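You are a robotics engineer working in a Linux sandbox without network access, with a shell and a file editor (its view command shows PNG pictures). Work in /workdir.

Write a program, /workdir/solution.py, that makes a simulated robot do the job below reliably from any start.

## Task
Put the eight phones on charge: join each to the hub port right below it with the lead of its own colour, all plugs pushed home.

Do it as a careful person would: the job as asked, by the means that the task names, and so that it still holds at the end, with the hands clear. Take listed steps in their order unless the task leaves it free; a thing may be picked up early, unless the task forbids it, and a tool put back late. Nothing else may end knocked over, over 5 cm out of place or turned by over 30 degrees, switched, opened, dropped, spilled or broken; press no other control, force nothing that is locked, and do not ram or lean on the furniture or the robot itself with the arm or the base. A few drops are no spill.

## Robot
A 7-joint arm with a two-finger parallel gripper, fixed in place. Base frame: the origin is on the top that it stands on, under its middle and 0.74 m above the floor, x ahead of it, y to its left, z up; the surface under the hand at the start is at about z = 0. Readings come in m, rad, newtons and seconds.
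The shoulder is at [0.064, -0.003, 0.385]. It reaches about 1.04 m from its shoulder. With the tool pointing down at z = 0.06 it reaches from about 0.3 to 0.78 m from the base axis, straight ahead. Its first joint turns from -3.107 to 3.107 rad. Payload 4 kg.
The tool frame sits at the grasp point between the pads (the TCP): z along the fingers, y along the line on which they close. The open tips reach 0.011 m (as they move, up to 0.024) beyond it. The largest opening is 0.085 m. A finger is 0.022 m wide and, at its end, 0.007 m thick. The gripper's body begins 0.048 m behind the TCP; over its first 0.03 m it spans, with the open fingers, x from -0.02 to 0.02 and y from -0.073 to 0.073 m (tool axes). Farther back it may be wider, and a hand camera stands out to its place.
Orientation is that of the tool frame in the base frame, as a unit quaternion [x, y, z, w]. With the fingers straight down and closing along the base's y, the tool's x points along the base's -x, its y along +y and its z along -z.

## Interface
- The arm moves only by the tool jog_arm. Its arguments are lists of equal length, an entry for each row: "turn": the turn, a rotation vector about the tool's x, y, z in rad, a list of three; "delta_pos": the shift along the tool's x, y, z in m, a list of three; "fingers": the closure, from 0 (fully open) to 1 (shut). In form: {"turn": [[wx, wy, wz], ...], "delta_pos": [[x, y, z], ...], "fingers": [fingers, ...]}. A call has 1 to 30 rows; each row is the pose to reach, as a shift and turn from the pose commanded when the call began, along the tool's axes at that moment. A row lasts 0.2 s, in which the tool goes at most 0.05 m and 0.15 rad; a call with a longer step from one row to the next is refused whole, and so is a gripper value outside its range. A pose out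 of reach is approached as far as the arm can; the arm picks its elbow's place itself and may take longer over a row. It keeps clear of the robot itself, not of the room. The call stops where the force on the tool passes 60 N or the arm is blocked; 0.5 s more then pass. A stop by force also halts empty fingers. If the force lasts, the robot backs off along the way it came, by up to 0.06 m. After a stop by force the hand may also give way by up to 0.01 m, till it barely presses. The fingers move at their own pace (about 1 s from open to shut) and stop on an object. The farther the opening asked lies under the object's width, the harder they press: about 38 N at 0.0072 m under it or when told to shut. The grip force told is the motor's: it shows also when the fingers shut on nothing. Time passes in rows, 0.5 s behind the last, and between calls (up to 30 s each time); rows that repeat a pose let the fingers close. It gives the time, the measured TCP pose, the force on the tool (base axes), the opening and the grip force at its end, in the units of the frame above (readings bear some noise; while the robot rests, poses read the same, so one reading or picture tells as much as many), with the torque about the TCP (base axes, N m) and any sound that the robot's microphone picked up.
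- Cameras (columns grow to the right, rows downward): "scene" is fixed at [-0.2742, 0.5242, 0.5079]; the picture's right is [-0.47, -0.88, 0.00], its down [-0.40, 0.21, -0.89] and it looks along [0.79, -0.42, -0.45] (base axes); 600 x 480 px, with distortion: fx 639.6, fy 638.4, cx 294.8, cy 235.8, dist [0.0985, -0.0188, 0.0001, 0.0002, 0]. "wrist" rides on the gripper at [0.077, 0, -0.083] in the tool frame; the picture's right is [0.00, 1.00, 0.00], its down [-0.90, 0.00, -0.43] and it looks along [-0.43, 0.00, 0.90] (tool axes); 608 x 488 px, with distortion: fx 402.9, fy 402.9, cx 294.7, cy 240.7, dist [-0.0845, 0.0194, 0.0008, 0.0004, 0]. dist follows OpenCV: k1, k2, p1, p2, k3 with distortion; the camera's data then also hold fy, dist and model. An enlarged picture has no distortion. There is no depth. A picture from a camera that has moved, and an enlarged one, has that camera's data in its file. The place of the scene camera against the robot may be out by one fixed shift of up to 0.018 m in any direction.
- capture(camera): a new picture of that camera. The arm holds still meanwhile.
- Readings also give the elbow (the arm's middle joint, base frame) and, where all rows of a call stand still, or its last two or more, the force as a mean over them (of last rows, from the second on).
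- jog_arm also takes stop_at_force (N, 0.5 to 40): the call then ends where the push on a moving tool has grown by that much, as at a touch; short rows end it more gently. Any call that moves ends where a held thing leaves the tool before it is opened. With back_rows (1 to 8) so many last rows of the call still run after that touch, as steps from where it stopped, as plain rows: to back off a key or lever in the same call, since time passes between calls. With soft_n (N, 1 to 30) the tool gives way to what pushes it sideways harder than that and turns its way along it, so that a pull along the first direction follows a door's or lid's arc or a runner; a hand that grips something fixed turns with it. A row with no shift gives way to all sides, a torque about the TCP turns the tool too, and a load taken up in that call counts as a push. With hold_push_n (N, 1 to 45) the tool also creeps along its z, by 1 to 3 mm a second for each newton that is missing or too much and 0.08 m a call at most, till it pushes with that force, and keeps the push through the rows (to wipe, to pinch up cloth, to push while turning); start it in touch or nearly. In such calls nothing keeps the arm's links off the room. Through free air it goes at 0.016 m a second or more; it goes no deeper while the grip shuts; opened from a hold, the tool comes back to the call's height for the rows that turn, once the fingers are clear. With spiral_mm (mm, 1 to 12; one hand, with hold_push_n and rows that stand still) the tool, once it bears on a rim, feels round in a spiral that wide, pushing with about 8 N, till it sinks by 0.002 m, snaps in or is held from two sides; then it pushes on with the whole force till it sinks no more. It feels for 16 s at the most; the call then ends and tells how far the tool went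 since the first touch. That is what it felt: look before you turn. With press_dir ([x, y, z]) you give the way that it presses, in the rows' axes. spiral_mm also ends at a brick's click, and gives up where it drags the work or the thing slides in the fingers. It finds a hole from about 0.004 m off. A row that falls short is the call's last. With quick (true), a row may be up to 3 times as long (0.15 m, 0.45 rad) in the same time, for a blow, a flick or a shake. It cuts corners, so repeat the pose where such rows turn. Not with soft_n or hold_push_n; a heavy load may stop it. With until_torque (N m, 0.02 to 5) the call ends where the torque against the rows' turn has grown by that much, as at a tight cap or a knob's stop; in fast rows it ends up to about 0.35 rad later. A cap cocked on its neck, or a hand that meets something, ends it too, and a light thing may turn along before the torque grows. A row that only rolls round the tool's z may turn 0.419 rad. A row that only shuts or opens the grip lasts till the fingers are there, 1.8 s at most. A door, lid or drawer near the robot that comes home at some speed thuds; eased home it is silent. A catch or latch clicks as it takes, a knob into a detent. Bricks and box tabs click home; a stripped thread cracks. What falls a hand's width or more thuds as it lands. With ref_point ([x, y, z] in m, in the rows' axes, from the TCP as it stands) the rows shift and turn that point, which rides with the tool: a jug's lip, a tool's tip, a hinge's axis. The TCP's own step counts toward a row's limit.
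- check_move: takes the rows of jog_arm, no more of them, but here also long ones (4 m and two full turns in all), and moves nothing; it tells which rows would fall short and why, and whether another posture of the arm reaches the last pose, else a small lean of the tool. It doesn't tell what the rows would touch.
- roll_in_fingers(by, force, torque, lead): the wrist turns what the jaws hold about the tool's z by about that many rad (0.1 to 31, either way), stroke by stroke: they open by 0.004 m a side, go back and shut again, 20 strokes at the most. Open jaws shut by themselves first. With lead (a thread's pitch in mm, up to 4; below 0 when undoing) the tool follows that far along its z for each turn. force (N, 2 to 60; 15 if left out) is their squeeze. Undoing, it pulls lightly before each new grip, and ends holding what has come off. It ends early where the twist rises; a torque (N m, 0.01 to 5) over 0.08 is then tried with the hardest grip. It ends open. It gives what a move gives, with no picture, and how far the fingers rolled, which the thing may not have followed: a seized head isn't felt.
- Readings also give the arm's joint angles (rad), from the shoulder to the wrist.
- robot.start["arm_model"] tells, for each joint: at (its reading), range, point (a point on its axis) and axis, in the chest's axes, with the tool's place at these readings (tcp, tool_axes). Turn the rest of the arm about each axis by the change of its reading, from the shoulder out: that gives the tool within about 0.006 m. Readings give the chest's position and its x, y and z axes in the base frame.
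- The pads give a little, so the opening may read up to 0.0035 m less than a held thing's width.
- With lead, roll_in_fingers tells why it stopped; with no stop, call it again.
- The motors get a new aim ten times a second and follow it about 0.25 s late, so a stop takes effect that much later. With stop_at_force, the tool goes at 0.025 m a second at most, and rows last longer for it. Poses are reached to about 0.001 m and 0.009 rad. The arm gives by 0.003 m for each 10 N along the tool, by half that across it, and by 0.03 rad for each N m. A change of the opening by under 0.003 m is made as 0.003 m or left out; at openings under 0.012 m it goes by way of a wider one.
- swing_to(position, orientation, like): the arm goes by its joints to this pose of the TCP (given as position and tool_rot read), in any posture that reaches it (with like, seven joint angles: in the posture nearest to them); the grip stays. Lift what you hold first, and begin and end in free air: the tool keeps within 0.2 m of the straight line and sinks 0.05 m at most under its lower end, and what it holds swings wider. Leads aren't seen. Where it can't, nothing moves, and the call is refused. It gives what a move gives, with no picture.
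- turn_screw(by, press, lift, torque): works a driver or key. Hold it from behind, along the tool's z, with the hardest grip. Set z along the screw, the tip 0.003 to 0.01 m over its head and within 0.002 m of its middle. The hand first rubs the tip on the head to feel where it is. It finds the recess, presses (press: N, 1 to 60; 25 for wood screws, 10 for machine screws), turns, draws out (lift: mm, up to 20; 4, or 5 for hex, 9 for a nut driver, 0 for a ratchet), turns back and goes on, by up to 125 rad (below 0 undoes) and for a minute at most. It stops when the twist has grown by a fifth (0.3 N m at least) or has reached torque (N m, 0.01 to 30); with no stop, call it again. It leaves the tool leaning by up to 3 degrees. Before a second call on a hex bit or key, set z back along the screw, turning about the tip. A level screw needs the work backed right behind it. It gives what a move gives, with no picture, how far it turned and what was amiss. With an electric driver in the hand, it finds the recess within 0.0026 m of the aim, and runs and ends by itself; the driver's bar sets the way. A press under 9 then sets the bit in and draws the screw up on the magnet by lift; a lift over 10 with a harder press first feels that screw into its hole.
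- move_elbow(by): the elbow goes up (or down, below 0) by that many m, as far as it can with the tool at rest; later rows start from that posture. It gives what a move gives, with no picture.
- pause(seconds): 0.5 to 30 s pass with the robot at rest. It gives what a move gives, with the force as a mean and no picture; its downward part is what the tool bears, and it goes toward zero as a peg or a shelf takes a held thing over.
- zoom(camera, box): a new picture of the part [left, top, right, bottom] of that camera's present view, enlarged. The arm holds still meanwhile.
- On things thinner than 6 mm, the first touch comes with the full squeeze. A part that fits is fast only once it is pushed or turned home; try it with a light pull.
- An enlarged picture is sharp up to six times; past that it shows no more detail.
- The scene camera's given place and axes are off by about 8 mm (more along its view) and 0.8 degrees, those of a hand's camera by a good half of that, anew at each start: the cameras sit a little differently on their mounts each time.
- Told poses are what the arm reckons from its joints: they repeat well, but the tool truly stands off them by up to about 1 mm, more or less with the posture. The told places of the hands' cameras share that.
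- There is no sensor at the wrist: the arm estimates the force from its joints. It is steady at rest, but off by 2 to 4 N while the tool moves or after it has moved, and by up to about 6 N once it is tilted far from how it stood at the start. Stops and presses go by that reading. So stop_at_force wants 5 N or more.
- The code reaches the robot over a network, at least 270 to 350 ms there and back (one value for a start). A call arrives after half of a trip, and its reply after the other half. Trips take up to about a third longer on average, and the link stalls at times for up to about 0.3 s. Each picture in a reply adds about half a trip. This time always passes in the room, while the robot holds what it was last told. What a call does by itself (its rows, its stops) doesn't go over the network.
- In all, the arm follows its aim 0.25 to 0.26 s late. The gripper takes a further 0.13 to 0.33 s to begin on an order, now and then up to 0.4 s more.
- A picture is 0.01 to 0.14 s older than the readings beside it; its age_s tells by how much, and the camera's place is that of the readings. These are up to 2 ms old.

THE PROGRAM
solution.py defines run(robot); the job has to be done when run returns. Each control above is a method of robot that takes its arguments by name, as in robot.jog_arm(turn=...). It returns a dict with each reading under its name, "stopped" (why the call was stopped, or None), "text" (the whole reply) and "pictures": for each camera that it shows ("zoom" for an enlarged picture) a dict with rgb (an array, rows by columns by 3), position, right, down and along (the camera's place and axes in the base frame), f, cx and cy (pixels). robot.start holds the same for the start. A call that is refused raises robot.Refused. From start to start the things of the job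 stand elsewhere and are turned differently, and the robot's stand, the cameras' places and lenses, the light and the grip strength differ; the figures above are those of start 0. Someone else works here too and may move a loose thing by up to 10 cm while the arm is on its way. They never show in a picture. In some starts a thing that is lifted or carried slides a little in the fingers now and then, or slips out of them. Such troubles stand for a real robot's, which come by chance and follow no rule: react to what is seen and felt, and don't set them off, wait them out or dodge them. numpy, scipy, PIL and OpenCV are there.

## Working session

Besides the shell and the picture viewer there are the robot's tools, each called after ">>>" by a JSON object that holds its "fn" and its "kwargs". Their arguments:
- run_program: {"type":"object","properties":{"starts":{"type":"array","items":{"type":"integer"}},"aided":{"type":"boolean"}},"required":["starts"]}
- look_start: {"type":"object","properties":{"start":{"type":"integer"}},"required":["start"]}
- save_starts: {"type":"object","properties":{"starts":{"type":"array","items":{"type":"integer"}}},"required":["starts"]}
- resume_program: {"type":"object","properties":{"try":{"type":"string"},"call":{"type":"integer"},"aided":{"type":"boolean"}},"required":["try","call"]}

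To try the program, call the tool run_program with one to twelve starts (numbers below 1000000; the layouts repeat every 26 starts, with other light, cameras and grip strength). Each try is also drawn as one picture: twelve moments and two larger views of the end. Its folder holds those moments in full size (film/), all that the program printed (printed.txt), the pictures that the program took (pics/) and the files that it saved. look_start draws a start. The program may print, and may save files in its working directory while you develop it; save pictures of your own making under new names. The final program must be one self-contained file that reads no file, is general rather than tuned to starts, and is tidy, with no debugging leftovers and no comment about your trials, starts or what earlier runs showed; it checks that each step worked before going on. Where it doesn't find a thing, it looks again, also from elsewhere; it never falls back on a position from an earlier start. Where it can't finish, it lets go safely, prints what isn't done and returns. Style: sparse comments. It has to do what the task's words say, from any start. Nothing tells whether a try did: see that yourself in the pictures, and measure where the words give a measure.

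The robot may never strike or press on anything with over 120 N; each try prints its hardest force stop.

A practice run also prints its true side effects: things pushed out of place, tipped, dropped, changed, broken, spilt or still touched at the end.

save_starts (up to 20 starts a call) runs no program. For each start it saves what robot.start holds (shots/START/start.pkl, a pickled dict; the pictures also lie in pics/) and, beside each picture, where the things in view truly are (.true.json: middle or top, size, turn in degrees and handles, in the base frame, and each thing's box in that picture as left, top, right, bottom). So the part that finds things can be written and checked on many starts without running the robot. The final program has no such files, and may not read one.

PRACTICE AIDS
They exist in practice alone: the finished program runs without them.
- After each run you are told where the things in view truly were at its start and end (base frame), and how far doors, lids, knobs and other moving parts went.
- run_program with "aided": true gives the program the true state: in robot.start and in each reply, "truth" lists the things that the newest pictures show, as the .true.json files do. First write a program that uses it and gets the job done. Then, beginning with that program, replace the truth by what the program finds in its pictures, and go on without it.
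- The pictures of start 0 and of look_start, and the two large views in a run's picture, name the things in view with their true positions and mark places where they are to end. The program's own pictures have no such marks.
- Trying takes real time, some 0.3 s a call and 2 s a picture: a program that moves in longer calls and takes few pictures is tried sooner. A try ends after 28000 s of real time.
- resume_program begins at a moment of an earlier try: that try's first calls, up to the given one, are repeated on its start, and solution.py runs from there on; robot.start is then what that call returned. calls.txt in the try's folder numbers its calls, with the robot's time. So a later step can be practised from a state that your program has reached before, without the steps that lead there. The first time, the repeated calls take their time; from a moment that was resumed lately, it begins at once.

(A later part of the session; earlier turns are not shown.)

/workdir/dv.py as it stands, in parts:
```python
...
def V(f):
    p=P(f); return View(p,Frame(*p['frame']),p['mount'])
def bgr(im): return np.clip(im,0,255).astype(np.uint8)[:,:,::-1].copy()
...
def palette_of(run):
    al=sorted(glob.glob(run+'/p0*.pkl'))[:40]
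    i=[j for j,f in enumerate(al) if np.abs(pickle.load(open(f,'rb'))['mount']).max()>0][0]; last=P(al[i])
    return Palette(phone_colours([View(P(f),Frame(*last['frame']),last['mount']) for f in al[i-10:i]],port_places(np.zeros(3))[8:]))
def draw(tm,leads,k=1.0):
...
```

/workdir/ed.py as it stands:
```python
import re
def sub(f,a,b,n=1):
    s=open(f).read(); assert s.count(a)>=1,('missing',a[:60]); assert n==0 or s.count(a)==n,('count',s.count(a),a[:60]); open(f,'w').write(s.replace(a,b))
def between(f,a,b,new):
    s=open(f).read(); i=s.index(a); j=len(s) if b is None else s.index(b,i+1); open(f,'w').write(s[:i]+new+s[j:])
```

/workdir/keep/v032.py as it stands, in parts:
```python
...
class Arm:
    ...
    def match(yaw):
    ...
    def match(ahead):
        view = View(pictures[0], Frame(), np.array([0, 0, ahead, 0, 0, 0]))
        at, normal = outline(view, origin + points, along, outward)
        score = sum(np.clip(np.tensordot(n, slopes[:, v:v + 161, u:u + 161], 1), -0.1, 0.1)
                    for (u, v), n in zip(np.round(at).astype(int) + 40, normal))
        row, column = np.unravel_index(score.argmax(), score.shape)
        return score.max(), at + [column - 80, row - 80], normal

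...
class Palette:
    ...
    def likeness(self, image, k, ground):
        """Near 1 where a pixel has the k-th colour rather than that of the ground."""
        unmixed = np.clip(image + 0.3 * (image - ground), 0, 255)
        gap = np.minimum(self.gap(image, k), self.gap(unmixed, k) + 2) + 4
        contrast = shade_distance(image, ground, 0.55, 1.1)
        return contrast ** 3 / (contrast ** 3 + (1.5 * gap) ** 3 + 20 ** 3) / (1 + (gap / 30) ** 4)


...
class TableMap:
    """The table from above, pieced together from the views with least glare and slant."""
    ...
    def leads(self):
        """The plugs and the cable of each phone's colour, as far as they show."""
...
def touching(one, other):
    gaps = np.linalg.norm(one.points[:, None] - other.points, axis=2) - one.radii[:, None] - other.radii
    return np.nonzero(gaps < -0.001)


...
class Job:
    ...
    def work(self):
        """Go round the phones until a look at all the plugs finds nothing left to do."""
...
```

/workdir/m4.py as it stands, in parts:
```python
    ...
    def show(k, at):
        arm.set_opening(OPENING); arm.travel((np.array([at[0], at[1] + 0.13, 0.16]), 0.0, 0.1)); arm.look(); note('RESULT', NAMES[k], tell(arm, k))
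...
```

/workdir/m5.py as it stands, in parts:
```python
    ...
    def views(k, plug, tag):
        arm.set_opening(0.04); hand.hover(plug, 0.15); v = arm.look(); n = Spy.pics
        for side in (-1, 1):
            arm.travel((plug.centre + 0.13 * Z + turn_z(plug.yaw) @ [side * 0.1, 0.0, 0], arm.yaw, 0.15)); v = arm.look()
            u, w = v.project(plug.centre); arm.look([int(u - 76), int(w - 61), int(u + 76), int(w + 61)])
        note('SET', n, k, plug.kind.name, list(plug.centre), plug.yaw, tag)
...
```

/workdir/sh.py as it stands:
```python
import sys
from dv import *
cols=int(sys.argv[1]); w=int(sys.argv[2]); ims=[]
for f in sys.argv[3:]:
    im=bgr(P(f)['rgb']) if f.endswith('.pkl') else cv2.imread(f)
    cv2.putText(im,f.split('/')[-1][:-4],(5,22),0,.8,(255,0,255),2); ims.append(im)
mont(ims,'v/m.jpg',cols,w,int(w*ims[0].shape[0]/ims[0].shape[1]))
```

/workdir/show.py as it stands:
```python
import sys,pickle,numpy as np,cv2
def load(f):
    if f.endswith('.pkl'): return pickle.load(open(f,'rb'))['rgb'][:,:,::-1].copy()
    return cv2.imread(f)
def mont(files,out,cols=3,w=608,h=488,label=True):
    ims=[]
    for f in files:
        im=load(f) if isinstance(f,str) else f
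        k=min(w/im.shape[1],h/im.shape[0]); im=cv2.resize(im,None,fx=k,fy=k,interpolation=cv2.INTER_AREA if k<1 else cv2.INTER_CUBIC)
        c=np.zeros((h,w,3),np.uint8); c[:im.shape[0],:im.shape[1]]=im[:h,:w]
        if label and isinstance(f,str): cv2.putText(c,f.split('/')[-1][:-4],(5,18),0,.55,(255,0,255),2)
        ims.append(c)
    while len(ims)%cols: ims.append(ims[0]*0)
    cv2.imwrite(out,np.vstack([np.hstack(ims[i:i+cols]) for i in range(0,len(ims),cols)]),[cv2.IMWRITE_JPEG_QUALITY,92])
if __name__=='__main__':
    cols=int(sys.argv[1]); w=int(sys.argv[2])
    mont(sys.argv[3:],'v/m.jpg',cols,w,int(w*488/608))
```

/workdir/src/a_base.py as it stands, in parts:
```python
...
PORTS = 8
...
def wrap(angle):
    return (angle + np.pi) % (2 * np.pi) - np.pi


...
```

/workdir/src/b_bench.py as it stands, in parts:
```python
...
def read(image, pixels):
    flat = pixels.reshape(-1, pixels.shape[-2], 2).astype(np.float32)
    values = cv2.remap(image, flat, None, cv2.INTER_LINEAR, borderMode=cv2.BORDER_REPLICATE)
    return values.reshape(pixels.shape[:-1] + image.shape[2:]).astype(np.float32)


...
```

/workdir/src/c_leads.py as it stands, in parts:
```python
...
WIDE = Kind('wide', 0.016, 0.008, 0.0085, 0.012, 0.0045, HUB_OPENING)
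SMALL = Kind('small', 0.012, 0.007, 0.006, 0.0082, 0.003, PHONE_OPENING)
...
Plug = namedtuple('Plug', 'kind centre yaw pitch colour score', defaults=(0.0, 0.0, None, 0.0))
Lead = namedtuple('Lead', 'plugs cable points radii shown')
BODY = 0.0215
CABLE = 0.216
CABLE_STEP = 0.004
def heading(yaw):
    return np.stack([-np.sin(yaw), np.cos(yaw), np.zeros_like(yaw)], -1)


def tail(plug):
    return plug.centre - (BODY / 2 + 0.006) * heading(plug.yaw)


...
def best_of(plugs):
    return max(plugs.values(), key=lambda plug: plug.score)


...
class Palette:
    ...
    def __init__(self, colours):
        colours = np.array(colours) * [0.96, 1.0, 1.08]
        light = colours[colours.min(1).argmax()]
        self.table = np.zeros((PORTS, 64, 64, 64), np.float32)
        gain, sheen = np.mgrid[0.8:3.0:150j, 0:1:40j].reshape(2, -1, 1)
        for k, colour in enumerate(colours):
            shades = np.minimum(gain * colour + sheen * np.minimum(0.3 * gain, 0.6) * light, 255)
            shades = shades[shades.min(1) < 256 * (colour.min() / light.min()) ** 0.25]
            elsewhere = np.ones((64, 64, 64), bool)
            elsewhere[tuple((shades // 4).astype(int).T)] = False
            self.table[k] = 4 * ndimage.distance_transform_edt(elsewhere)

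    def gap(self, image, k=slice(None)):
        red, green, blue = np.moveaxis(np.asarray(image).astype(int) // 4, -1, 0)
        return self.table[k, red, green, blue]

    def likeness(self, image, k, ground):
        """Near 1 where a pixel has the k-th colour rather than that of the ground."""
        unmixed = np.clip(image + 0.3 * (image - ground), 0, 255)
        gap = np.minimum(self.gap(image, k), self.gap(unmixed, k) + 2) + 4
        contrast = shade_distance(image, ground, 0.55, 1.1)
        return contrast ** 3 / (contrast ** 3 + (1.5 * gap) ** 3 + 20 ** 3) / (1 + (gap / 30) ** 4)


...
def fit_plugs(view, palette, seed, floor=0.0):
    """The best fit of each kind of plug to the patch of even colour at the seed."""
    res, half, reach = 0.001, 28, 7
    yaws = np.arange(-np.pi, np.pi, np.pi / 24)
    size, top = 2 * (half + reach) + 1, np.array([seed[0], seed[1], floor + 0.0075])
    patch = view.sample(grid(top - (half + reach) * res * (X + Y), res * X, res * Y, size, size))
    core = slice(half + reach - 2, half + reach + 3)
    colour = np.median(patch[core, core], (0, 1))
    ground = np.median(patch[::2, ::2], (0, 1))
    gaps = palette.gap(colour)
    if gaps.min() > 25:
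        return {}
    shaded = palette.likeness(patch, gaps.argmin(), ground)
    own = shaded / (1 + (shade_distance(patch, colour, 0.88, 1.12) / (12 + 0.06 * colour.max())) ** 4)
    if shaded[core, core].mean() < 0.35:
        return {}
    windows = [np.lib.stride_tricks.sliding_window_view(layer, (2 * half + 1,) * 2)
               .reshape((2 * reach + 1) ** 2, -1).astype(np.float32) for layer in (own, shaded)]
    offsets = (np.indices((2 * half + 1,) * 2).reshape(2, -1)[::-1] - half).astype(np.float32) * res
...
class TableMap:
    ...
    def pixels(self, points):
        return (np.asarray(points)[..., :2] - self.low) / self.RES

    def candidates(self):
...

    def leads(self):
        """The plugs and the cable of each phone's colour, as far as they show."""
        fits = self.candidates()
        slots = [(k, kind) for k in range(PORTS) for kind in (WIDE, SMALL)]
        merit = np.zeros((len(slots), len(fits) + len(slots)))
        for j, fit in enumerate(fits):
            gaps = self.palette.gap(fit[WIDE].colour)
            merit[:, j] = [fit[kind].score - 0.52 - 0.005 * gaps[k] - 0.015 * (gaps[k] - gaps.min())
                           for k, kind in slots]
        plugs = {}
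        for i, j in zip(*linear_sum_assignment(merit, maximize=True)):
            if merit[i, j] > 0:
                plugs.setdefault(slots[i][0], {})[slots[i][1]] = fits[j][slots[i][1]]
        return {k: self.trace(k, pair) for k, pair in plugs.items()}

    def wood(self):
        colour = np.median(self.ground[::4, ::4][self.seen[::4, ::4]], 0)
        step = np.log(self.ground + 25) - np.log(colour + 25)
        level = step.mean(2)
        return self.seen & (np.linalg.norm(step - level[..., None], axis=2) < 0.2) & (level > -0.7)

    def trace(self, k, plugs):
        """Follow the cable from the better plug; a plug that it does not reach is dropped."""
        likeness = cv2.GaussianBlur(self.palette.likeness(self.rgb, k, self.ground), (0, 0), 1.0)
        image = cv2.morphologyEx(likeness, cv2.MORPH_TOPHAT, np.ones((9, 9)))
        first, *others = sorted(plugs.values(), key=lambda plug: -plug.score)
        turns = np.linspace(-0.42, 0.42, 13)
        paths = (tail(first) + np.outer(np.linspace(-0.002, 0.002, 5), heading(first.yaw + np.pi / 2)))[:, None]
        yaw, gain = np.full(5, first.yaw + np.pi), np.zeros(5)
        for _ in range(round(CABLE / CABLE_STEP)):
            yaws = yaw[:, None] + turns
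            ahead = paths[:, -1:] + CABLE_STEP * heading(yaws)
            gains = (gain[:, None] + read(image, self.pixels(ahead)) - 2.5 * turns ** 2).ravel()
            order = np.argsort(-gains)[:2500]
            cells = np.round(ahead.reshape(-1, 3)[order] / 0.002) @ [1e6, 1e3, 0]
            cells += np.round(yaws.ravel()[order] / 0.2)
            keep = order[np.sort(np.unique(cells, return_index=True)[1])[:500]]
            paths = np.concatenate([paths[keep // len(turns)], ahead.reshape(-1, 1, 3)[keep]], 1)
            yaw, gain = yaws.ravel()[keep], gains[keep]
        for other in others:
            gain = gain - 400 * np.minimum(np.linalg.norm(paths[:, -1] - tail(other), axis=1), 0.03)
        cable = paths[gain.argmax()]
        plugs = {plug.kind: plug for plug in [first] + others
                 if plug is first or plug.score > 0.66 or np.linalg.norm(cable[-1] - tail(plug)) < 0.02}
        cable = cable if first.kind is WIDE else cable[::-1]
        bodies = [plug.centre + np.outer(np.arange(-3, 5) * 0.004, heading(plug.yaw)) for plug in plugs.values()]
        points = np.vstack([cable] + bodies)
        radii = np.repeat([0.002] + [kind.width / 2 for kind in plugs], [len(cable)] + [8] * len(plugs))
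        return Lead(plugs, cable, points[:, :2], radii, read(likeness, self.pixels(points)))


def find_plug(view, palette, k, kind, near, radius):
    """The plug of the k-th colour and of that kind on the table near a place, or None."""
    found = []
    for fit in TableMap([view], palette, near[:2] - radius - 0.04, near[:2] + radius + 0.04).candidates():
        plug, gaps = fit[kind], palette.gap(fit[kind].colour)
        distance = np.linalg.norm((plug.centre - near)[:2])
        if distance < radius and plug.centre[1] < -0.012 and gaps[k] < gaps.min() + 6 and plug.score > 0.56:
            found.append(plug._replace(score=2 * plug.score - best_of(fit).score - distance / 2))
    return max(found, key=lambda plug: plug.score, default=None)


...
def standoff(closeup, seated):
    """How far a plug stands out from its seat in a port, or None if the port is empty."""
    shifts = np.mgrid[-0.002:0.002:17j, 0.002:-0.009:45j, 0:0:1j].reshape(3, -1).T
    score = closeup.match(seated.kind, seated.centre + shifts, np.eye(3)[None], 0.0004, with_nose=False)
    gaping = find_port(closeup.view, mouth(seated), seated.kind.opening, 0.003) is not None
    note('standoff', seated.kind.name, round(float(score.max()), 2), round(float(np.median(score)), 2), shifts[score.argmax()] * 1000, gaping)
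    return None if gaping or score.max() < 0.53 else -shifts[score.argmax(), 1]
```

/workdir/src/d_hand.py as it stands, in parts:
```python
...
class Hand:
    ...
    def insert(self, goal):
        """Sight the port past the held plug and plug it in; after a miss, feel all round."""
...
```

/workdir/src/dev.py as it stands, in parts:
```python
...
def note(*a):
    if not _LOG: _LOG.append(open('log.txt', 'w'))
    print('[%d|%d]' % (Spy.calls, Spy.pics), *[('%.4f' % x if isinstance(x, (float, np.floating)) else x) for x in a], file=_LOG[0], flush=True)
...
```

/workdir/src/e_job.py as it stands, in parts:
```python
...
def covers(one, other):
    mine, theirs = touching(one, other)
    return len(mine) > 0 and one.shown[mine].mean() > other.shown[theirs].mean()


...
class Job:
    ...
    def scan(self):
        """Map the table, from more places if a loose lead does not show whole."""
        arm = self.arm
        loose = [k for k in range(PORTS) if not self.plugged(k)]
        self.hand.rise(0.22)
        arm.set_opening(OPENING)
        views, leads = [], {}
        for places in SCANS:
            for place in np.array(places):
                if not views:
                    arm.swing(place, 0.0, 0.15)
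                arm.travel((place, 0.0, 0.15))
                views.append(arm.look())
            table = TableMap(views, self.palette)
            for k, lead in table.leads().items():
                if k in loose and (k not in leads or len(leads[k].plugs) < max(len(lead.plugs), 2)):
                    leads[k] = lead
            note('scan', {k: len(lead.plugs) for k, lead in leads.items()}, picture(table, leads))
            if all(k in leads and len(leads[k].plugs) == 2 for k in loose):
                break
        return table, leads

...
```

View /workdir/v/m.jpg

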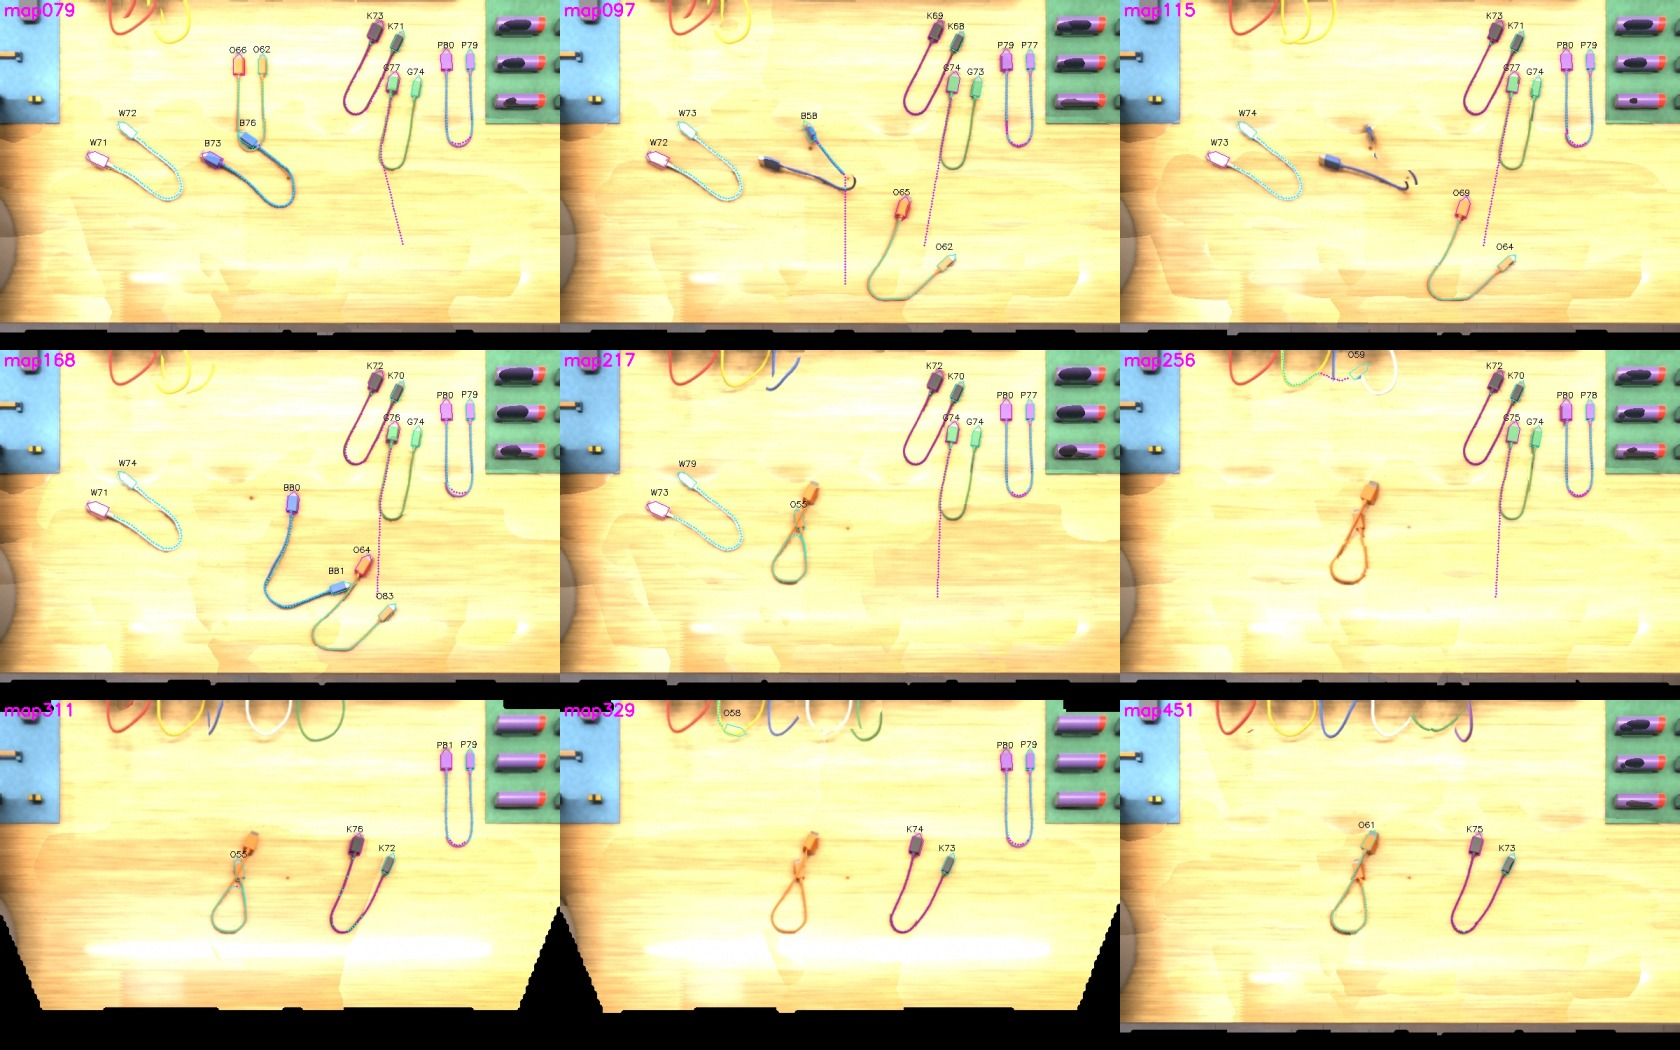

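```bash
cd /workdir
cat > mp.py <<'E'
from dv import *
import re
def scans(run):
    """(last pic number, count) of each scan in a run"""
    out=[]; prev=None
    for l in open(run+'/log.txt'):
        m=re.match(r'\[(\d+)\|(\d+)\] scan',l)
        if m:
            n=int(m[2]); out.append((n,17 if prev==n-12 and out[-1][1]==5 else 5)); prev=n
    return out
PAL={}
def table(run,n,count=None):
    if run not in PAL: PAL[run]=palette_of(run)
    count=count or dict(scans(run))[n]
    return TableMap([V(run+'/p%03d.pkl'%i) for i in range(n-count+1,n+1)],PAL[run])
E
cat > t19.py <<'E'
from mp import *
tm=table('runs/032_start24',79); L=tm.leads()
a,b=touching(L[2],L[6]); print(a,b,L[2].shown[a],L[6].shown[b])
ims=[]
for k in (4,7,6,2):
    lk=cv2.GaussianBlur(tm.palette.likeness(tm.rgb,k,tm.ground),(0,0),1.0)
    ims.append(cv2.cvtColor((np.clip(lk[::-1,250:720],0,1)*255).astype(np.uint8)[:330],cv2.COLOR_GRAY2BGR))
ims.append(bgr(tm.rgb)[::-1,250:720][:330].copy()); ims.append(bgr(tm.views[3].rgb))
mont(ims,'v/m.jpg',3,560,400)
E
python3 t19.py
```

```text
[54 55 55 55 61 61 61 62 62 62] [29 28 29 30 18 19 20 17 18 19] [0.8341 0.9747 0.9747 0.9747 0.6675 0.6675 0.6675 0.0022 0.0022 0.0022] [0.0296 0.9053 0.0296 0.4131 0.6729 0.947  0.9201 0.9353 0.6729 0.947 ]
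```

View /workdir/v/m.jpg

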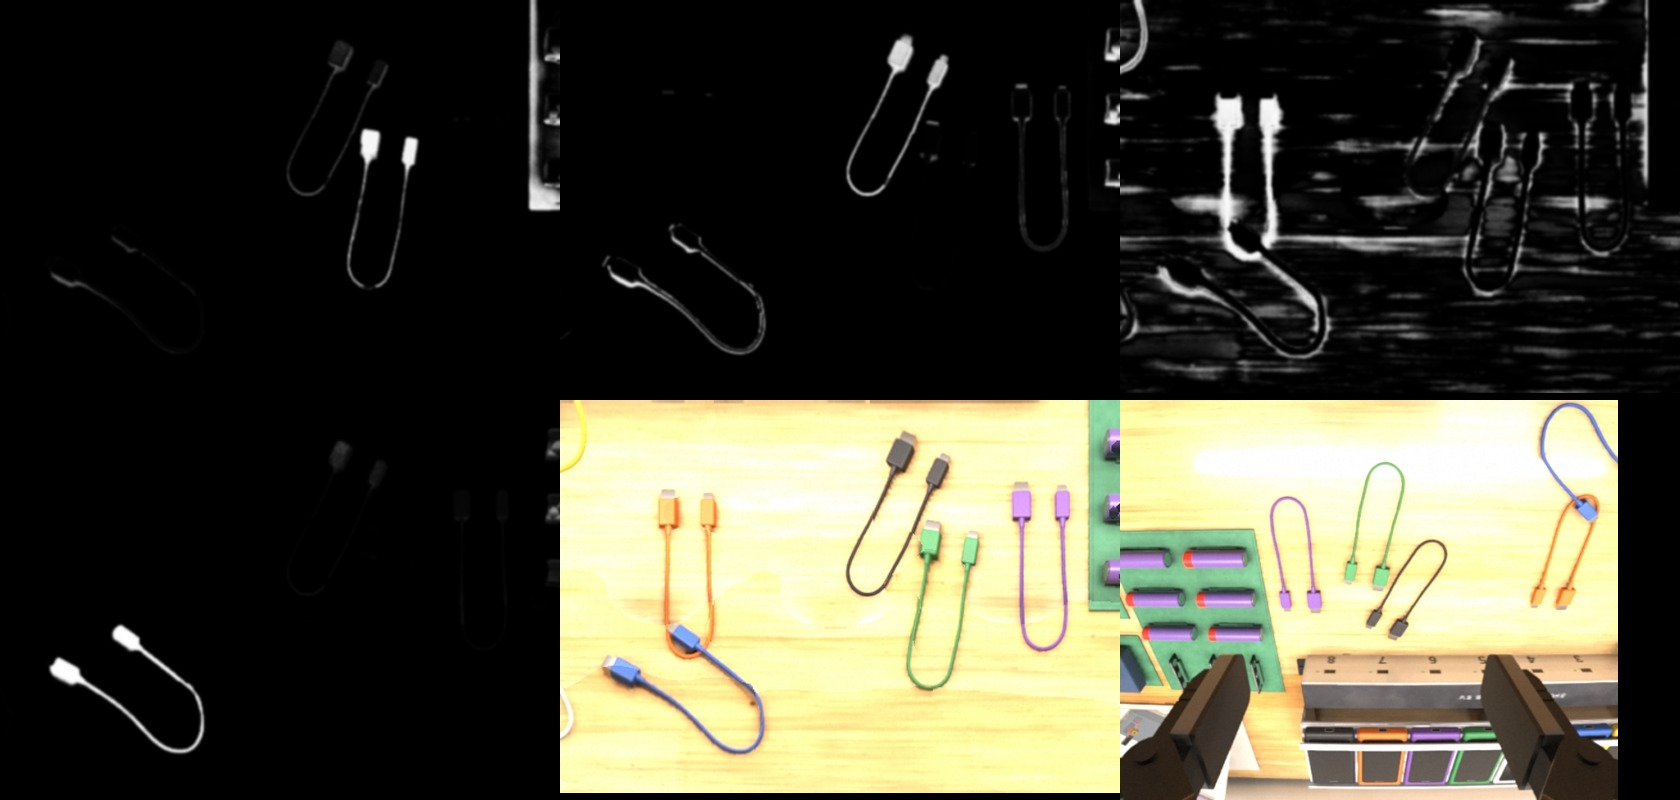

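```bash
cd /workdir && python3 - <<'E'
import sys; sys.path.insert(0,'/workdir')
from ed import *
f='src/c_leads.py'
sub(f,"Lead = namedtuple('Lead', 'plugs cable points radii shown')","Lead = namedtuple('Lead', 'plugs cable points radii shown support')")
between(f,"    def leads(self):","    def wood(self):",'''    def leads(self, colours):
        """The plugs and the cable of each of these colours, as far as they show."""
        fits = self.candidates()
        slots = [(k, kind) for k in range(PORTS) for kind in (WIDE, SMALL)]
        merit = np.zeros((len(slots), len(fits) + len(slots)))
        for j, fit in enumerate(fits):
            gaps = self.palette.gap(fit[WIDE].colour)
            merit[:, j] = [fit[kind].score - 0.52 - 0.005 * gaps[k] - 0.015 * (gaps[k] - gaps.min())
                           for k, kind in slots]
        chosen = {slots[i]: fits[j][slots[i][1]]
                  for i, j in zip(*linear_sum_assignment(merit, maximize=True)) if merit[i, j] > 0}
        leads = {}
        for k in colours:
            likeness = cv2.GaussianBlur(self.palette.likeness(self.rgb, k, self.ground), (0, 0), 1.0)
            plugs = [plug for (j, _), plug in chosen.items() if j == k]
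            traces = [self.trace(likeness, plugs)] if plugs else []
            if not traces or len(traces[0].plugs) < 2:
                merits = merit[2 * k:2 * k + 2, :len(fits)].max(0)
                ends = [best_of(fits[j]) for j in np.argsort(-merits)[:4] if merits[j] > -0.3]
                traces += [self.trace(likeness, [end._replace(yaw=wrap(end.yaw + turn))])
                           for end in ends for turn in (0, np.pi)]
            lead = max(traces, key=lambda trace: trace.support, default=None)
            if lead and (len(lead.plugs) == 2 or lead.support > 0.2):
                leads[k] = lead
        return leads

''')
between(f,"    def trace(self, k, plugs):","def find_plug(",'''    def trace(self, likeness, plugs):
        """Follow the cable from the better plug; a doubtful plug that it does not reach is dropped."""
        ridges = cv2.morphologyEx(likeness, cv2.MORPH_TOPHAT, np.ones((9, 9)))
        first, *others = sorted(plugs, key=lambda plug: -plug.score)
        turns = np.linspace(-0.42, 0.42, 13)
        paths = (tail(first) + np.outer(np.linspace(-0.002, 0.002, 5), heading(first.yaw + np.pi / 2)))[:, None]
        yaw, gain = np.full(5, first.yaw + np.pi), np.zeros(5)

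        def overshoot(points, left):
            return sum(np.clip(np.linalg.norm(points - tail(other), axis=-1) - left, 0, 0.03) for other in others)

        for left in np.arange(CABLE - CABLE_STEP, -1e-6, -CABLE_STEP):
            yaws = yaw[:, None] + turns
            ahead = paths[:, -1:] + CABLE_STEP * heading(yaws)
            gains = (gain[:, None] + read(ridges, self.pixels(ahead)) - 2.5 * turns ** 2).ravel()
            ahead = ahead.reshape(-1, 3)
            order = np.argsort(120 * overshoot(ahead, left) - gains)[:2500]
            cells = np.round(ahead[order] / 0.002) @ [1e6, 1e3, 0] + np.round(yaws.ravel()[order] / 0.2)
            keep = order[np.sort(np.unique(cells, return_index=True)[1])[:500]]
            paths = np.concatenate([paths[keep // len(turns)], ahead[keep, None]], 1)
            yaw, gain = yaws.ravel()[keep], gains[keep]
        cable = paths[np.argmax(gain - 400 * overshoot(paths[:, -1], 0))]
        plugs = [first] + [plug for plug in others if plug.score > 0.66 or overshoot(cable[-1], 0) < 0.02]
        cable = cable if first.kind is WIDE else cable[::-1]
        bodies = [plug.centre + np.outer(np.arange(-3, 5) * 0.004, heading(plug.yaw)) for plug in plugs]
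        points = np.vstack([cable] + bodies)
        radii = np.repeat([0.002] + [plug.kind.width / 2 for plug in plugs], [len(cable)] + [8] * len(plugs))
        shown = read(likeness, self.pixels(points))
        shown /= np.median(shown[:len(cable)]) + 0.05
        shown[len(cable):].reshape(-1, 8)[:, -2:] = 1
        support = np.sqrt(read(ridges, self.pixels(cable))).mean() ** 2
        return Lead({plug.kind: plug for plug in plugs}, cable, points[:, :2], radii, np.minimum(shown, 1), support)


''')
sub(f,"score.max() < 0.53 else","score.max() < (0.63 if seated.kind is WIDE else 0.53) else")
f='src/e_job.py'
sub(f,"one.shown[mine].mean() > other.shown[theirs].mean()","one.shown[mine].min() > other.shown[theirs].min()")
sub(f,"""            for k, lead in table.leads().items():
                if k in loose and (k not in leads or len(leads[k].plugs) < max(len(lead.plugs), 2)):
                    leads[k] = lead
""","""            for k, lead in table.leads([k for k in loose if k not in leads or len(leads[k].plugs) < 2]).items():
                leads[k] = max(leads.get(k, lead), lead, key=lambda one: len(one.plugs) + one.support)
""")
sub(f,"note('scan', {k: len(lead.plugs) for k, lead in leads.items()}","note('scan', ' '.join('%d:%d/%.1f' % (k, len(lead.plugs), lead.support) for k, lead in leads.items())")
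E
cat > t20.py <<'E'
from mp import *
# all scans: incomplete leads and traces that miss
import sys
bad=[]
for run in sys.argv[1:]:
    log=open(run+'/log.txt').read(); out=[]
    for n,c in scans(run):
        old=re.search(r'\|%d\] scan (.*) map'%n,log)[1]
        ks=[int(x) for x in re.findall(r'(\d):',old)]
        if not ks: continue
        ks=list(range(min(ks),8))
        tm=table(run,n,c); t=time.time(); L=tm.leads(ks); s=''
        for k in ks:
            l=L.get(k)
            if l is None: s+=' %d-'%k
            elif len(l.plugs)<2: s+=' %d%s%.2f'%(k,list(l.plugs)[0].name[0],l.support)
            elif max(np.linalg.norm((l.cable[i]-tail(l.plugs[kd]))[:2]) for i,kd in ((0,WIDE),(-1,SMALL)))>.015: s+=' %dMISS%.2f'%(k,l.support)
        if s: out.append('%d%s:%s'%(n,'+' if c>5 else '',s)); cv2.imwrite('v/s%s_%03d.jpg'%(run.split('start')[1],n),draw(tm,L))
    print(run[5:],len(scans(run)),' | '.join(out),flush=True)
E
rm -f v/s*_*.jpg; (python3 t20.py runs/032_start24 > v/a.txt &  python3 t20.py runs/032_start{22,14,18} > v/b.txt; wait); cat v/a.txt v/b.txt
```

```text
032_start24 58 97+: 2s0.26 6s0.79 | 115+: 6s0.81 | 120: 2w0.41 | 132+: 2s0.44 6s0.80 | 138: 2s0.43 | 150+: 2s0.78 | 156: 6s0.79 | 174: 6s0.60 | 205: 6w0.73 | 217+: 6s0.63 | 225: 6s0.64 | 244: 6s0.60 | 262: 6s0.43 | 293: 6s0.61 | 305+: 6s0.52 | 311: 6s0.73 7s0.68 | 323+: 6s0.68 | 329: 6w0.72 | 341+: 6s0.56 | 347: 6s0.74 | 359+: 6s0.62 | 372: 5w0.51 6s0.73 | 384+: 5w0.68 6s0.53 7s0.53 | 390: 6s0.49 | 408: 6s0.51 | 420+: 6s0.68 | 439: 6s0.60 | 451+: 6w0.58 | 463: 7s0.64 | 481: 6s0.66 | 493+: 6s0.57 | 511+: 6s0.54 | 523: 6s0.65 | 535+: 6s0.59 | 541: 6w0.63 | 559: 6s0.72 7s0.72 | 612: 7s0.59 | 624+: 7s0.71
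032_start22 22 41: 3MISS0.10 | 66: 3MISS0.61 | 91: 3MISS0.00 | 110: 3MISS0.00 | 146: 7w0.79 | 190: 7w0.81 | 209: 7w0.81 | 228: 7w0.81
032_start14 16 117: 7w0.78 | 129+: 7s0.77 | 167: 7s0.80 | 179+: 7s0.85 | 198: 7s0.80 | 210+: 7s0.82
032_start18 20 160: 7s0.80 | 190: 7s0.80 | 221: 7w0.81 | 252: 7s0.80
```

```bash
cd /workdir && python3 sh.py 3 560 v/s22_041.jpg v/s22_066.jpg v/s22_091.jpg v/s22_146.jpg v/s14_117.jpg v/s14_179.jpg v/s18_160.jpg v/s24_097.jpg v/s24_311.jpg
```

```text
(no output)
```

View /workdir/v/m.jpg

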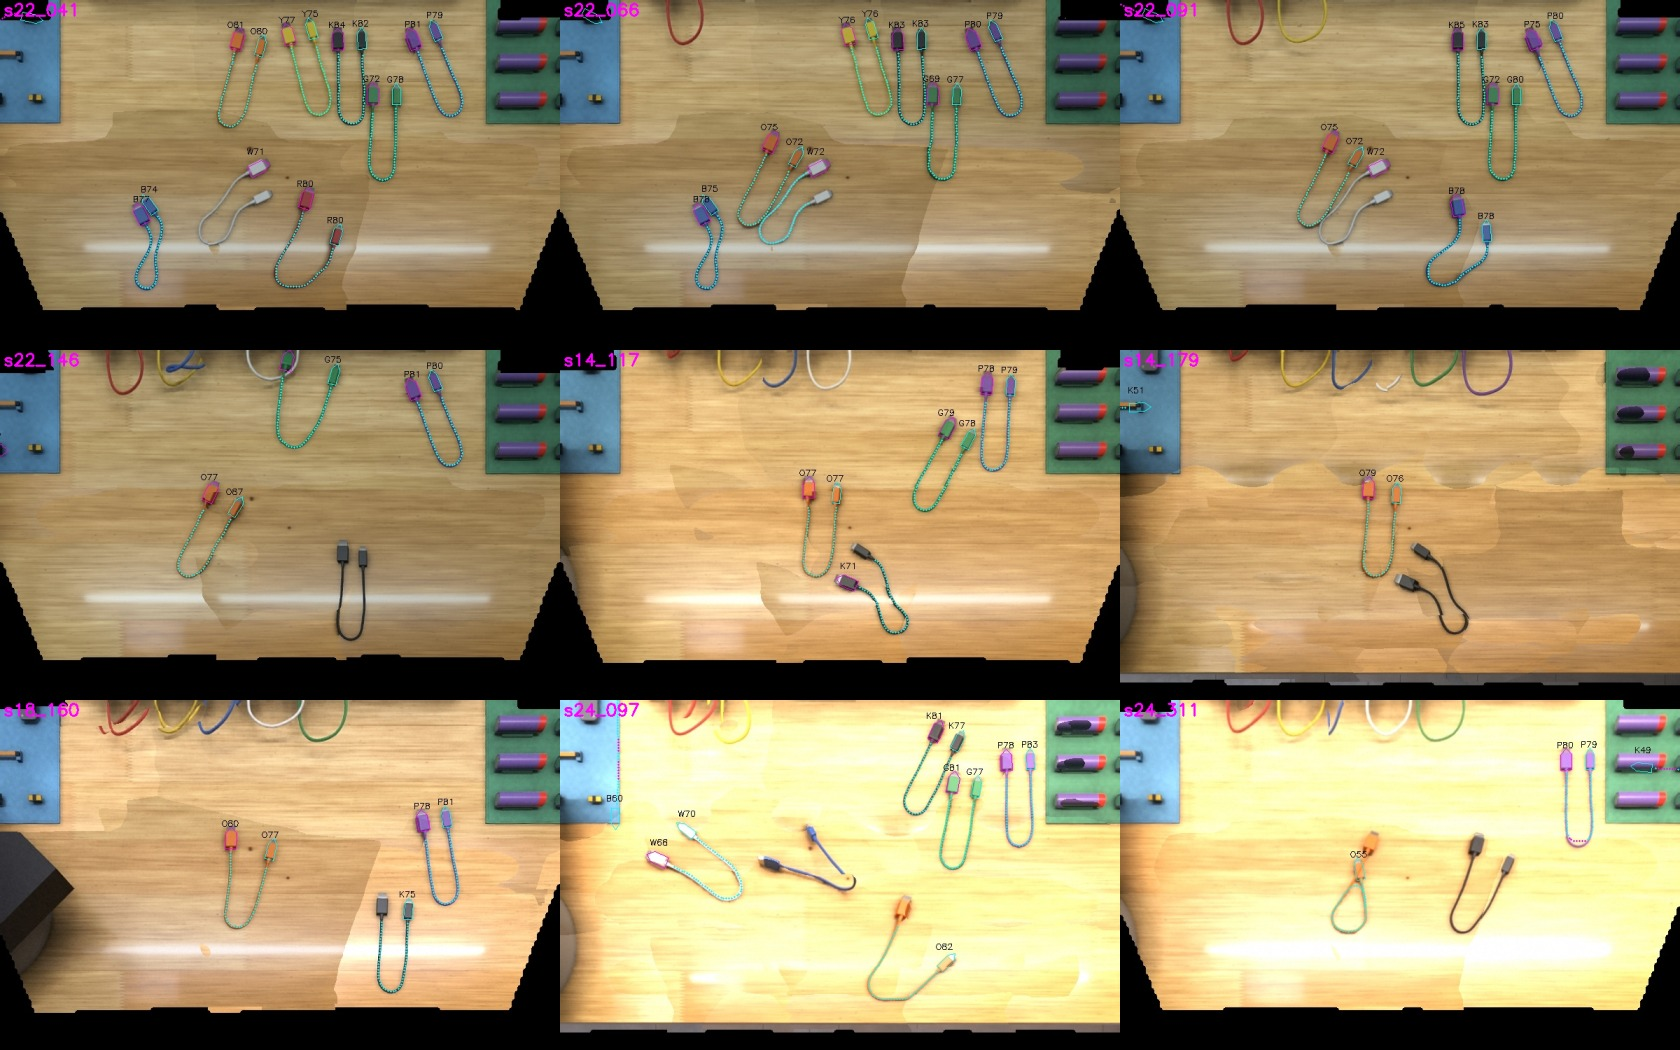

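```bash
cd /workdir && cat > t21.py <<'E'
from mp import *
for run,n in (('runs/032_start22',146),('runs/032_start22',91),('runs/032_start14',179),('runs/032_start18',160),('runs/032_start24',311)):
    tm=table(run,n); print(run,n)
    for f in tm.candidates():
        b=best_of(f); g=tm.palette.gap(b.colour)
        if b.score>.45 and (g[7]<g.min()+12 or g[3]<g.min()+12): print('  ',np.round(b.centre[:2],3),'%.2f %.2f'%(f[WIDE].score,f[SMALL].score),b.colour,g.astype(int))
E
python3 t21.py
```

```text
runs/032_start22 146
   [ 0.329 -0.293] 0.72 0.60 [64. 68. 72.] [39 40 29  0 21 18 42  0]
   [ 0.358 -0.3  ] 0.50 0.69 [65. 69. 73.] [39 40 29  0 21 18 42  0]
   [ 0.175 -0.356] 0.55 0.60 [203. 199. 184.] [114  94 125  22 119  90 111 169]
   [-0.009 -0.355] 0.50 0.55 [219. 217. 202.] [136 105 144  23 145 112 126 199]
   [ 0.315 -0.355] 0.47 0.54 [201. 201. 191.] [119  98 126  20 122  93 116 173]
   [ 0.009 -0.355] 0.47 0.53 [221. 221. 208.] [144 111 148  21 153 117 134 208]
   [ 0.641 -0.098] 0.43 0.50 [22. 28. 39.] [36 50 12 55 14 13 43  8]
   [ 0.237 -0.355] 0.46 0.50 [203. 201. 189.] [119  98 126  20 122  93 116 173]
   [ 0.557 -0.102] 0.48 0.49 [22. 30. 38.] [36 50 12 55 14 13 43  8]
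   [ 0.34  -0.356] 0.42 0.49 [198. 199. 189.] [117  99 120  16 118  87 116 168]
   [-0.169 -0.145] 0.48 0.38 [36. 40. 43.] [29 36 21 37 12 14 34  0]
   [ 0.378 -0.358] 0.45 0.48 [197. 197. 187.] [115  95 122  20 116  88 113 166]
   [ 0.254 -0.358] 0.45 0.48 [201. 199. 188.] [116  98 124  20 121  89 114 171]
   [ 0.285 -0.354] 0.43 0.48 [201. 201. 191.] [119  98 126  20 122  93 116 173]
   [ 0.458 -0.355] 0.42 0.47 [193. 191. 179.] [105  88 117  22 108  83 106 155]
   [ 0.1   -0.355] 0.40 0.47 [221. 223. 213.] [147 115 148  19 156 117 137 210]
   [ 0.421 -0.357] 0.41 0.46 [195. 192. 182.] [110  92 118  20 110  85 111 160]
   [ 0.05  -0.355] 0.42 0.46 [221. 223. 213.] [147 115 148  19 156 117 137 210]
   [ 0.608 -0.044] 0.42 0.46 [52. 26. 36.] [12 35 35 45 33 20 22 20]
runs/032_start22 91
   [ 0.321 -0.061] 0.85 0.66 [51. 54. 58.] [31 38 21 13 16 14 37  0]
   [ 0.356 -0.06 ] 0.62 0.83 [49. 53. 55.] [29 35 24 16 14 16 34  0]
   [-0.117 -0.024] 0.69 0.75 [64. 71. 79.] [41 43 26  4 23 16 46  4]
   [ 0.205 -0.241] 0.72 0.74 [176. 183. 186.] [111 100  98   5  97  67 115 145]
   [ 0.213 -0.284] 0.58 0.70 [177. 187. 189.] [116 103  98   4 100  68 120 150]
   [ 0.377 -0.357] 0.44 0.52 [205. 204. 194.] [124 101 130  20 128  97 119 180]
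   [-0.008 -0.355] 0.44 0.51 [203. 202. 189.] [119  98 126  20 122  93 116 173]
   [ 0.352 -0.358] 0.41 0.49 [207. 207. 200.] [129 109 128  14 132  96 126 184]
   [ 0.562 -0.149] 0.48 0.48 [43. 39. 48.] [29 40 16 32 19  8 36  5]
   [ 0.59  -0.152] 0.47 0.48 [44. 39. 46.] [23 36 22 33 20 12 31  5]
   [ 0.27  -0.358] 0.45 0.48 [198. 195. 181.] [109  91 121  22 113  87 109 162]
   [ 0.45  -0.356] 0.41 0.48 [201. 199. 187.] [114  94 125  22 119  90 111 169]
   [-0.169 -0.145] 0.47 0.41 [39. 41. 45.] [31 38 18 34 13 12 36  0]
   [ 0.23  -0.356] 0.42 0.47 [199. 197. 185.] [115  95 122  20 116  88 113 166]
   [ 0.009 -0.355] 0.42 0.47 [205. 205. 194.] [124 101 130  20 128  97 119 180]
   [ 0.181 -0.355] 0.40 0.46 [202. 202. 194.] [122 101 125  16 124  92 119 175]
   [ 0.427 -0.356] 0.40 0.46 [203. 200. 191.] [119  98 126  20 122  93 116 173]
runs/032_start14 179
   [ 0.271 -0.289] 0.64 0.81 [76. 74. 71.] [37 39 32 12 22 21 40  0]
   [ 0.25  -0.331] 0.58 0.69 [87. 87. 83.] [46 43 33  0 23 23 48  0]
   [ 0.561 -0.144] 0.64 0.58 [ 96.  88. 119.] [64 73 23 20 42  8 75 23]
   [-0.117 -0.028] 0.55 0.56 [84. 86. 87.] [48 46 31  0 24 21 52  4]
   [-0.136 -0.083] 0.46 0.51 [47. 49. 58.] [39 53 14 52 17 13 53  8]
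   [-0.156 -0.173] 0.45 0.50 [23. 37. 44.] [49 68  8 80 17 22 64 17]
runs/032_start18 160
   [ 0.385 -0.297] 0.81 0.65 [110. 110. 116.] [60 61 43  4 29 27 66  0]
   [ 0.422 -0.304] 0.52 0.75 [109. 109. 115.] [57 57 45  0 28 29 63  4]
   [-0.117 -0.025] 0.53 0.52 [ 99. 102. 114.] [60 61 33  8 27 23 67  4]
   [ 0.649 -0.152] 0.40 0.50 [70. 57. 74.] [32 50 25 42 26  9 45  5]
   [-0.064 -0.268] 0.46 0.49 [31. 25. 17.] [ 32  71  49 116  32  45  54   8]
   [ 0.515 -0.356] 0.49 0.48 [254. 254. 254.] [149  96 114   0  93  75 112 191]
   [-0.17 -0.14] 0.47 0.48 [55. 55. 60.] [36 52 22 60 18 14 48  0]
   [-0.072 -0.3  ] 0.46 0.47 [83. 64. 43.] [20 18 57 57 36 44 18 29]
   [ 0.194 -0.357] 0.42 0.46 [251. 240. 235.] [127  77 107  18  81  66  90 171]
   [ 0.29  -0.359] 0.43 0.46 [252. 239. 228.] [121  73 110  22  85  65  85 170]
   [ 0.234 -0.357] 0.43 0.46 [252. 240. 233.] [127  76 111  20  85  67  90 174]
   [ 0.641 -0.046] 0.45 0.46 [32. 32. 49.] [40 69 18 90 23 14 56  8]
   [ 0.59 -0.15] 0.45 0.43 [60. 51. 63.] [29 49 28 58 25 13 42  5]
   [ 0.045 -0.357] 0.41 0.45 [249. 239. 233.] [124  77 105  17  82  62  89 169]
runs/032_start24 311
   [ 0.347 -0.211] 0.76 0.73 [111. 100.  96.] [50 61 40 37 25 25 61  0]
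   [ 0.274 -0.089] 0.52 0.60 [255. 254. 223.] [66 40 69 14 58 61 40 89]
   [ 0.393 -0.237] 0.49 0.59 [136. 127. 123.] [62 61 49  0 34 31 66  0]
   [-0.12  -0.027] 0.52 0.53 [138. 137. 141.] [81 78 40 14 34 29 86 11]
   [ 0.445 -0.102] 0.51 0.49 [255. 254. 221.] [66 40 69 14 58 61 40 89]
   [ 0.365 -0.095] 0.47 0.50 [254. 254. 230.] [71 48 66  8 60 57 48 93]
   [ 0.588 -0.098] 0.46 0.49 [63. 65. 81.] [66 86 17 98 28 17 82 17]
   [ 0.23  -0.091] 0.46 0.48 [255. 255. 228.] [71 48 66  8 60 57 48 93]
   [ 0.415 -0.097] 0.42 0.45 [254. 255. 237.] [76 56 64  4 64 54 56 97]
```

```bash
cd /workdir && python3 - <<'E'
import sys; sys.path.insert(0,'/workdir')
from ed import *
sub('src/c_leads.py',"        colours = np.array(colours) * [0.96, 1.0, 1.08]\n","        colours = self.colours = np.array(colours) * [0.96, 1.0, 1.08]\n")
E
cat > t22.py <<'E'
from mp import *
import sys
for run in sys.argv[1:]:
    G={k:[] for k in range(8)}; bw=[]
    for n,c in [s for s in scans(run) if s[1]==5][:5]:
        tm=table(run,n,c); C=tm.palette.colours
        for f in tm.candidates():
            b=best_of(f); g=tm.palette.gap(b.colour)
            if b.score>.66 and -.06<b.centre[0]<.53:
                k=g.argmin(); r=np.linalg.norm(b.colour)/np.linalg.norm(C,axis=1)
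                if k in(3,7): k=3 if r[3]>1.0 else 7; bw.append(r[3])
                G[k].append(r[k])
    print(run[14:].ljust(3),' '.join('%.2f-%.2f'%(min(v),max(v)) if v else '-' for v in G.values()),'black/white %.2f'%max([b for b in bw if b<=1]+[0]),C[3].astype(int),C[7].astype(int),flush=True)
E
(python3 t22.py runs/032_start{6,14,15,17,18,19,22} > v/a.txt &  python3 t22.py runs/032_start24 runs/030_start{7,9,10,13,16} > v/b.txt; wait); cat v/a.txt v/b.txt
```

```text
6   2.33-2.73 2.16-2.44 2.20-2.76 1.97-2.27 2.33-2.64 2.39-2.53 2.24-2.47 2.37-2.71 black/white 0.62 [108 110 112] [24 25 26]
14  2.24-2.64 2.36-2.45 2.63-2.89 2.16-2.40 2.48-2.82 2.32-2.51 1.90-2.45 2.46-2.69 black/white 0.68 [100 100  98] [25 25 23]
15  2.37-2.69 2.24-2.44 2.59-2.93 2.23-2.51 2.54-2.99 2.31-2.71 2.28-2.46 2.60-2.91 black/white 0.73 [ 99  99 100] [24 25 25]
17  2.28-2.57 2.16-2.32 2.40-2.80 1.95-2.04 2.40-2.77 2.30-2.61 2.36-2.57 2.80-3.23 black/white 0.73 [119 122 130] [26 27 30]
18  2.55-2.81 2.32-2.44 2.59-2.84 2.12-2.21 2.38-2.65 2.37-2.99 2.40-2.54 2.72-3.05 black/white 0.66 [114 112 118] [24 23 27]
19  2.19-2.89 2.23-2.65 2.57-3.00 2.31-2.46 2.62-2.98 2.47-2.79 2.31-2.71 2.78-3.18 black/white 0.70 [ 99 102 108] [21 22 23]
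22  2.24-2.56 2.28-2.58 2.54-2.81 2.20-2.50 2.63-2.89 2.39-2.68 2.32-2.59 2.65-3.06 black/white 0.66 [74 79 82] [15 17 17]
24  2.08-2.14 1.86-1.89 2.32-2.57 1.55-1.62 2.30-2.77 2.31-2.65 1.89-1.97 2.21-2.85 black/white 0.75 [168 154 148] [43 40 39]
7   2.50-2.69 2.43-2.57 2.80-3.06 2.25-2.47 2.59-2.93 2.70-2.96 2.52-2.71 3.33-3.74 black/white 0.71 [82 86 89] [15 16 17]
9   2.54-2.68 2.46-2.69 2.32-2.83 2.18-2.51 2.76-3.03 2.31-2.55 2.22-2.45 2.47-3.15 black/white 0.74 [86 88 95] [19 20 23]
10  2.50-2.71 2.30-2.41 2.30-2.62 2.06-2.20 2.57-2.69 2.31-2.56 2.20-2.41 2.60-2.72 black/white 0.62 [110 111 109] [25 25 24]
13  2.52-2.66 2.45-2.57 2.38-2.57 2.05-2.29 2.49-2.71 2.24-2.47 2.23-2.38 2.90-3.18 black/white 0.75 [107 112 112] [24 26 26]
16  2.30-2.37 2.04-2.24 2.15-2.48 1.90-1.98 2.25-2.51 2.23-2.53 2.16-2.35 1.84-3.23 black/white 0.71 [123 129 126] [26 28 28]
```

```bash
cd /workdir && python3 - <<'E'
import sys; sys.path.insert(0,'/workdir')
from ed import *
f='src/c_leads.py'
sub(f,"    def likeness(self, image, k, ground):",'''    def top_gaps(self, colour):
        """The gaps for a plug's top, which gets more light than the phones' sides."""
        return self.gap(colour) + 0.5 * np.maximum(1.2 * np.linalg.norm(self.colours, axis=1) - np.linalg.norm(colour), 0)

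    def likeness(self, image, k, ground):''')
sub(f,"    gaps = palette.gap(colour)\n","    gaps = palette.top_gaps(colour)\n")
sub(f,"palette.gap(fit[kind].colour)","palette.top_gaps(fit[kind].colour)")
sub(f,"""        for j, fit in enumerate(fits):
            gaps = self.palette.gap(fit[WIDE].colour)
            merit[:, j] = [fit[kind].score - 0.52 - 0.005 * gaps[k] - 0.015 * (gaps[k] - gaps.min())
                           for k, kind in slots]
""","""        bare = cv2.dilate(self.wood().astype(np.float32), np.ones((31, 31)))
        bare[[0, -1]] = bare[:, [0, -1]] = 0
        for j, fit in enumerate(fits):
            gaps = self.palette.top_gaps(fit[WIDE].colour)
            least = 0.72 - 0.2 * read(bare, self.pixels([fit[WIDE].centre]))[0]
            merit[:, j] = [fit[kind].score - least - 0.005 * gaps[k] - 0.015 * (gaps[k] - gaps.min())
                           for k, kind in slots]
""")
sub(f,"(0, 0), 1.0)\n            plugs =","(0, 0), 1.0)\n            likeness *= 0.25 + 0.75 * bare\n            plugs =")
sub(f,"        first, *others = sorted(plugs, key","        ridges[[0, -1]] = ridges[:, [0, -1]] = 0\n        first, *others = sorted(plugs, key")
sub(f,"        bare[[0, -1]] = bare[:, [0, -1]] = 0\n","")
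E
rm -f v/s*_*.jpg; (python3 t20.py runs/032_start24 runs/032_start6 > v/a.txt &  python3 t20.py runs/032_start{22,14,18,15,19} > v/b.txt; wait); cat v/a.txt v/b.txt
```

```text
032_start24 58 97+: 2- 6s0.79 | 115+: 6s0.81 | 120: 2s0.24 | 132+: 2s0.44 6s0.80 | 138: 2s0.26 | 150+: 2s0.78 | 156: 6s0.79 | 174: 6w0.52 | 205: 6w0.73 | 217+: 6s0.63 | 225: 6s0.63 | 244: 6s0.51 | 262: 6w0.26 | 293: 6s0.61 | 305+: 6s0.52 | 311: 6s0.73 | 323+: 6s0.68 | 329: 6w0.72 | 341+: 6s0.56 | 347: 6s0.74 | 359+: 6s0.62 | 372: 6s0.73 | 384+: 5w0.68 6s0.53 | 390: 6s0.38 | 408: 6s0.51 | 420+: 6s0.68 | 439: 6s0.60 | 451+: 6w0.58 | 481: 6s0.59 | 493+: 6s0.57 | 511+: 6s0.54 | 523: 6s0.65 | 535+: 6s0.59 | 541: 6w0.63 | 559: 6s0.72 | 612: 7w0.26 | 624+: 7w0.58
032_start6 14 
032_start22 22 
032_start14 16 
032_start18 20 
032_start15 17 
032_start19 16 
```

```bash
cd /workdir && python3 sh.py 3 560 v/s24_{115,120,132,150,156,262,384,612,624}.jpg
```

```text
(no output)
```

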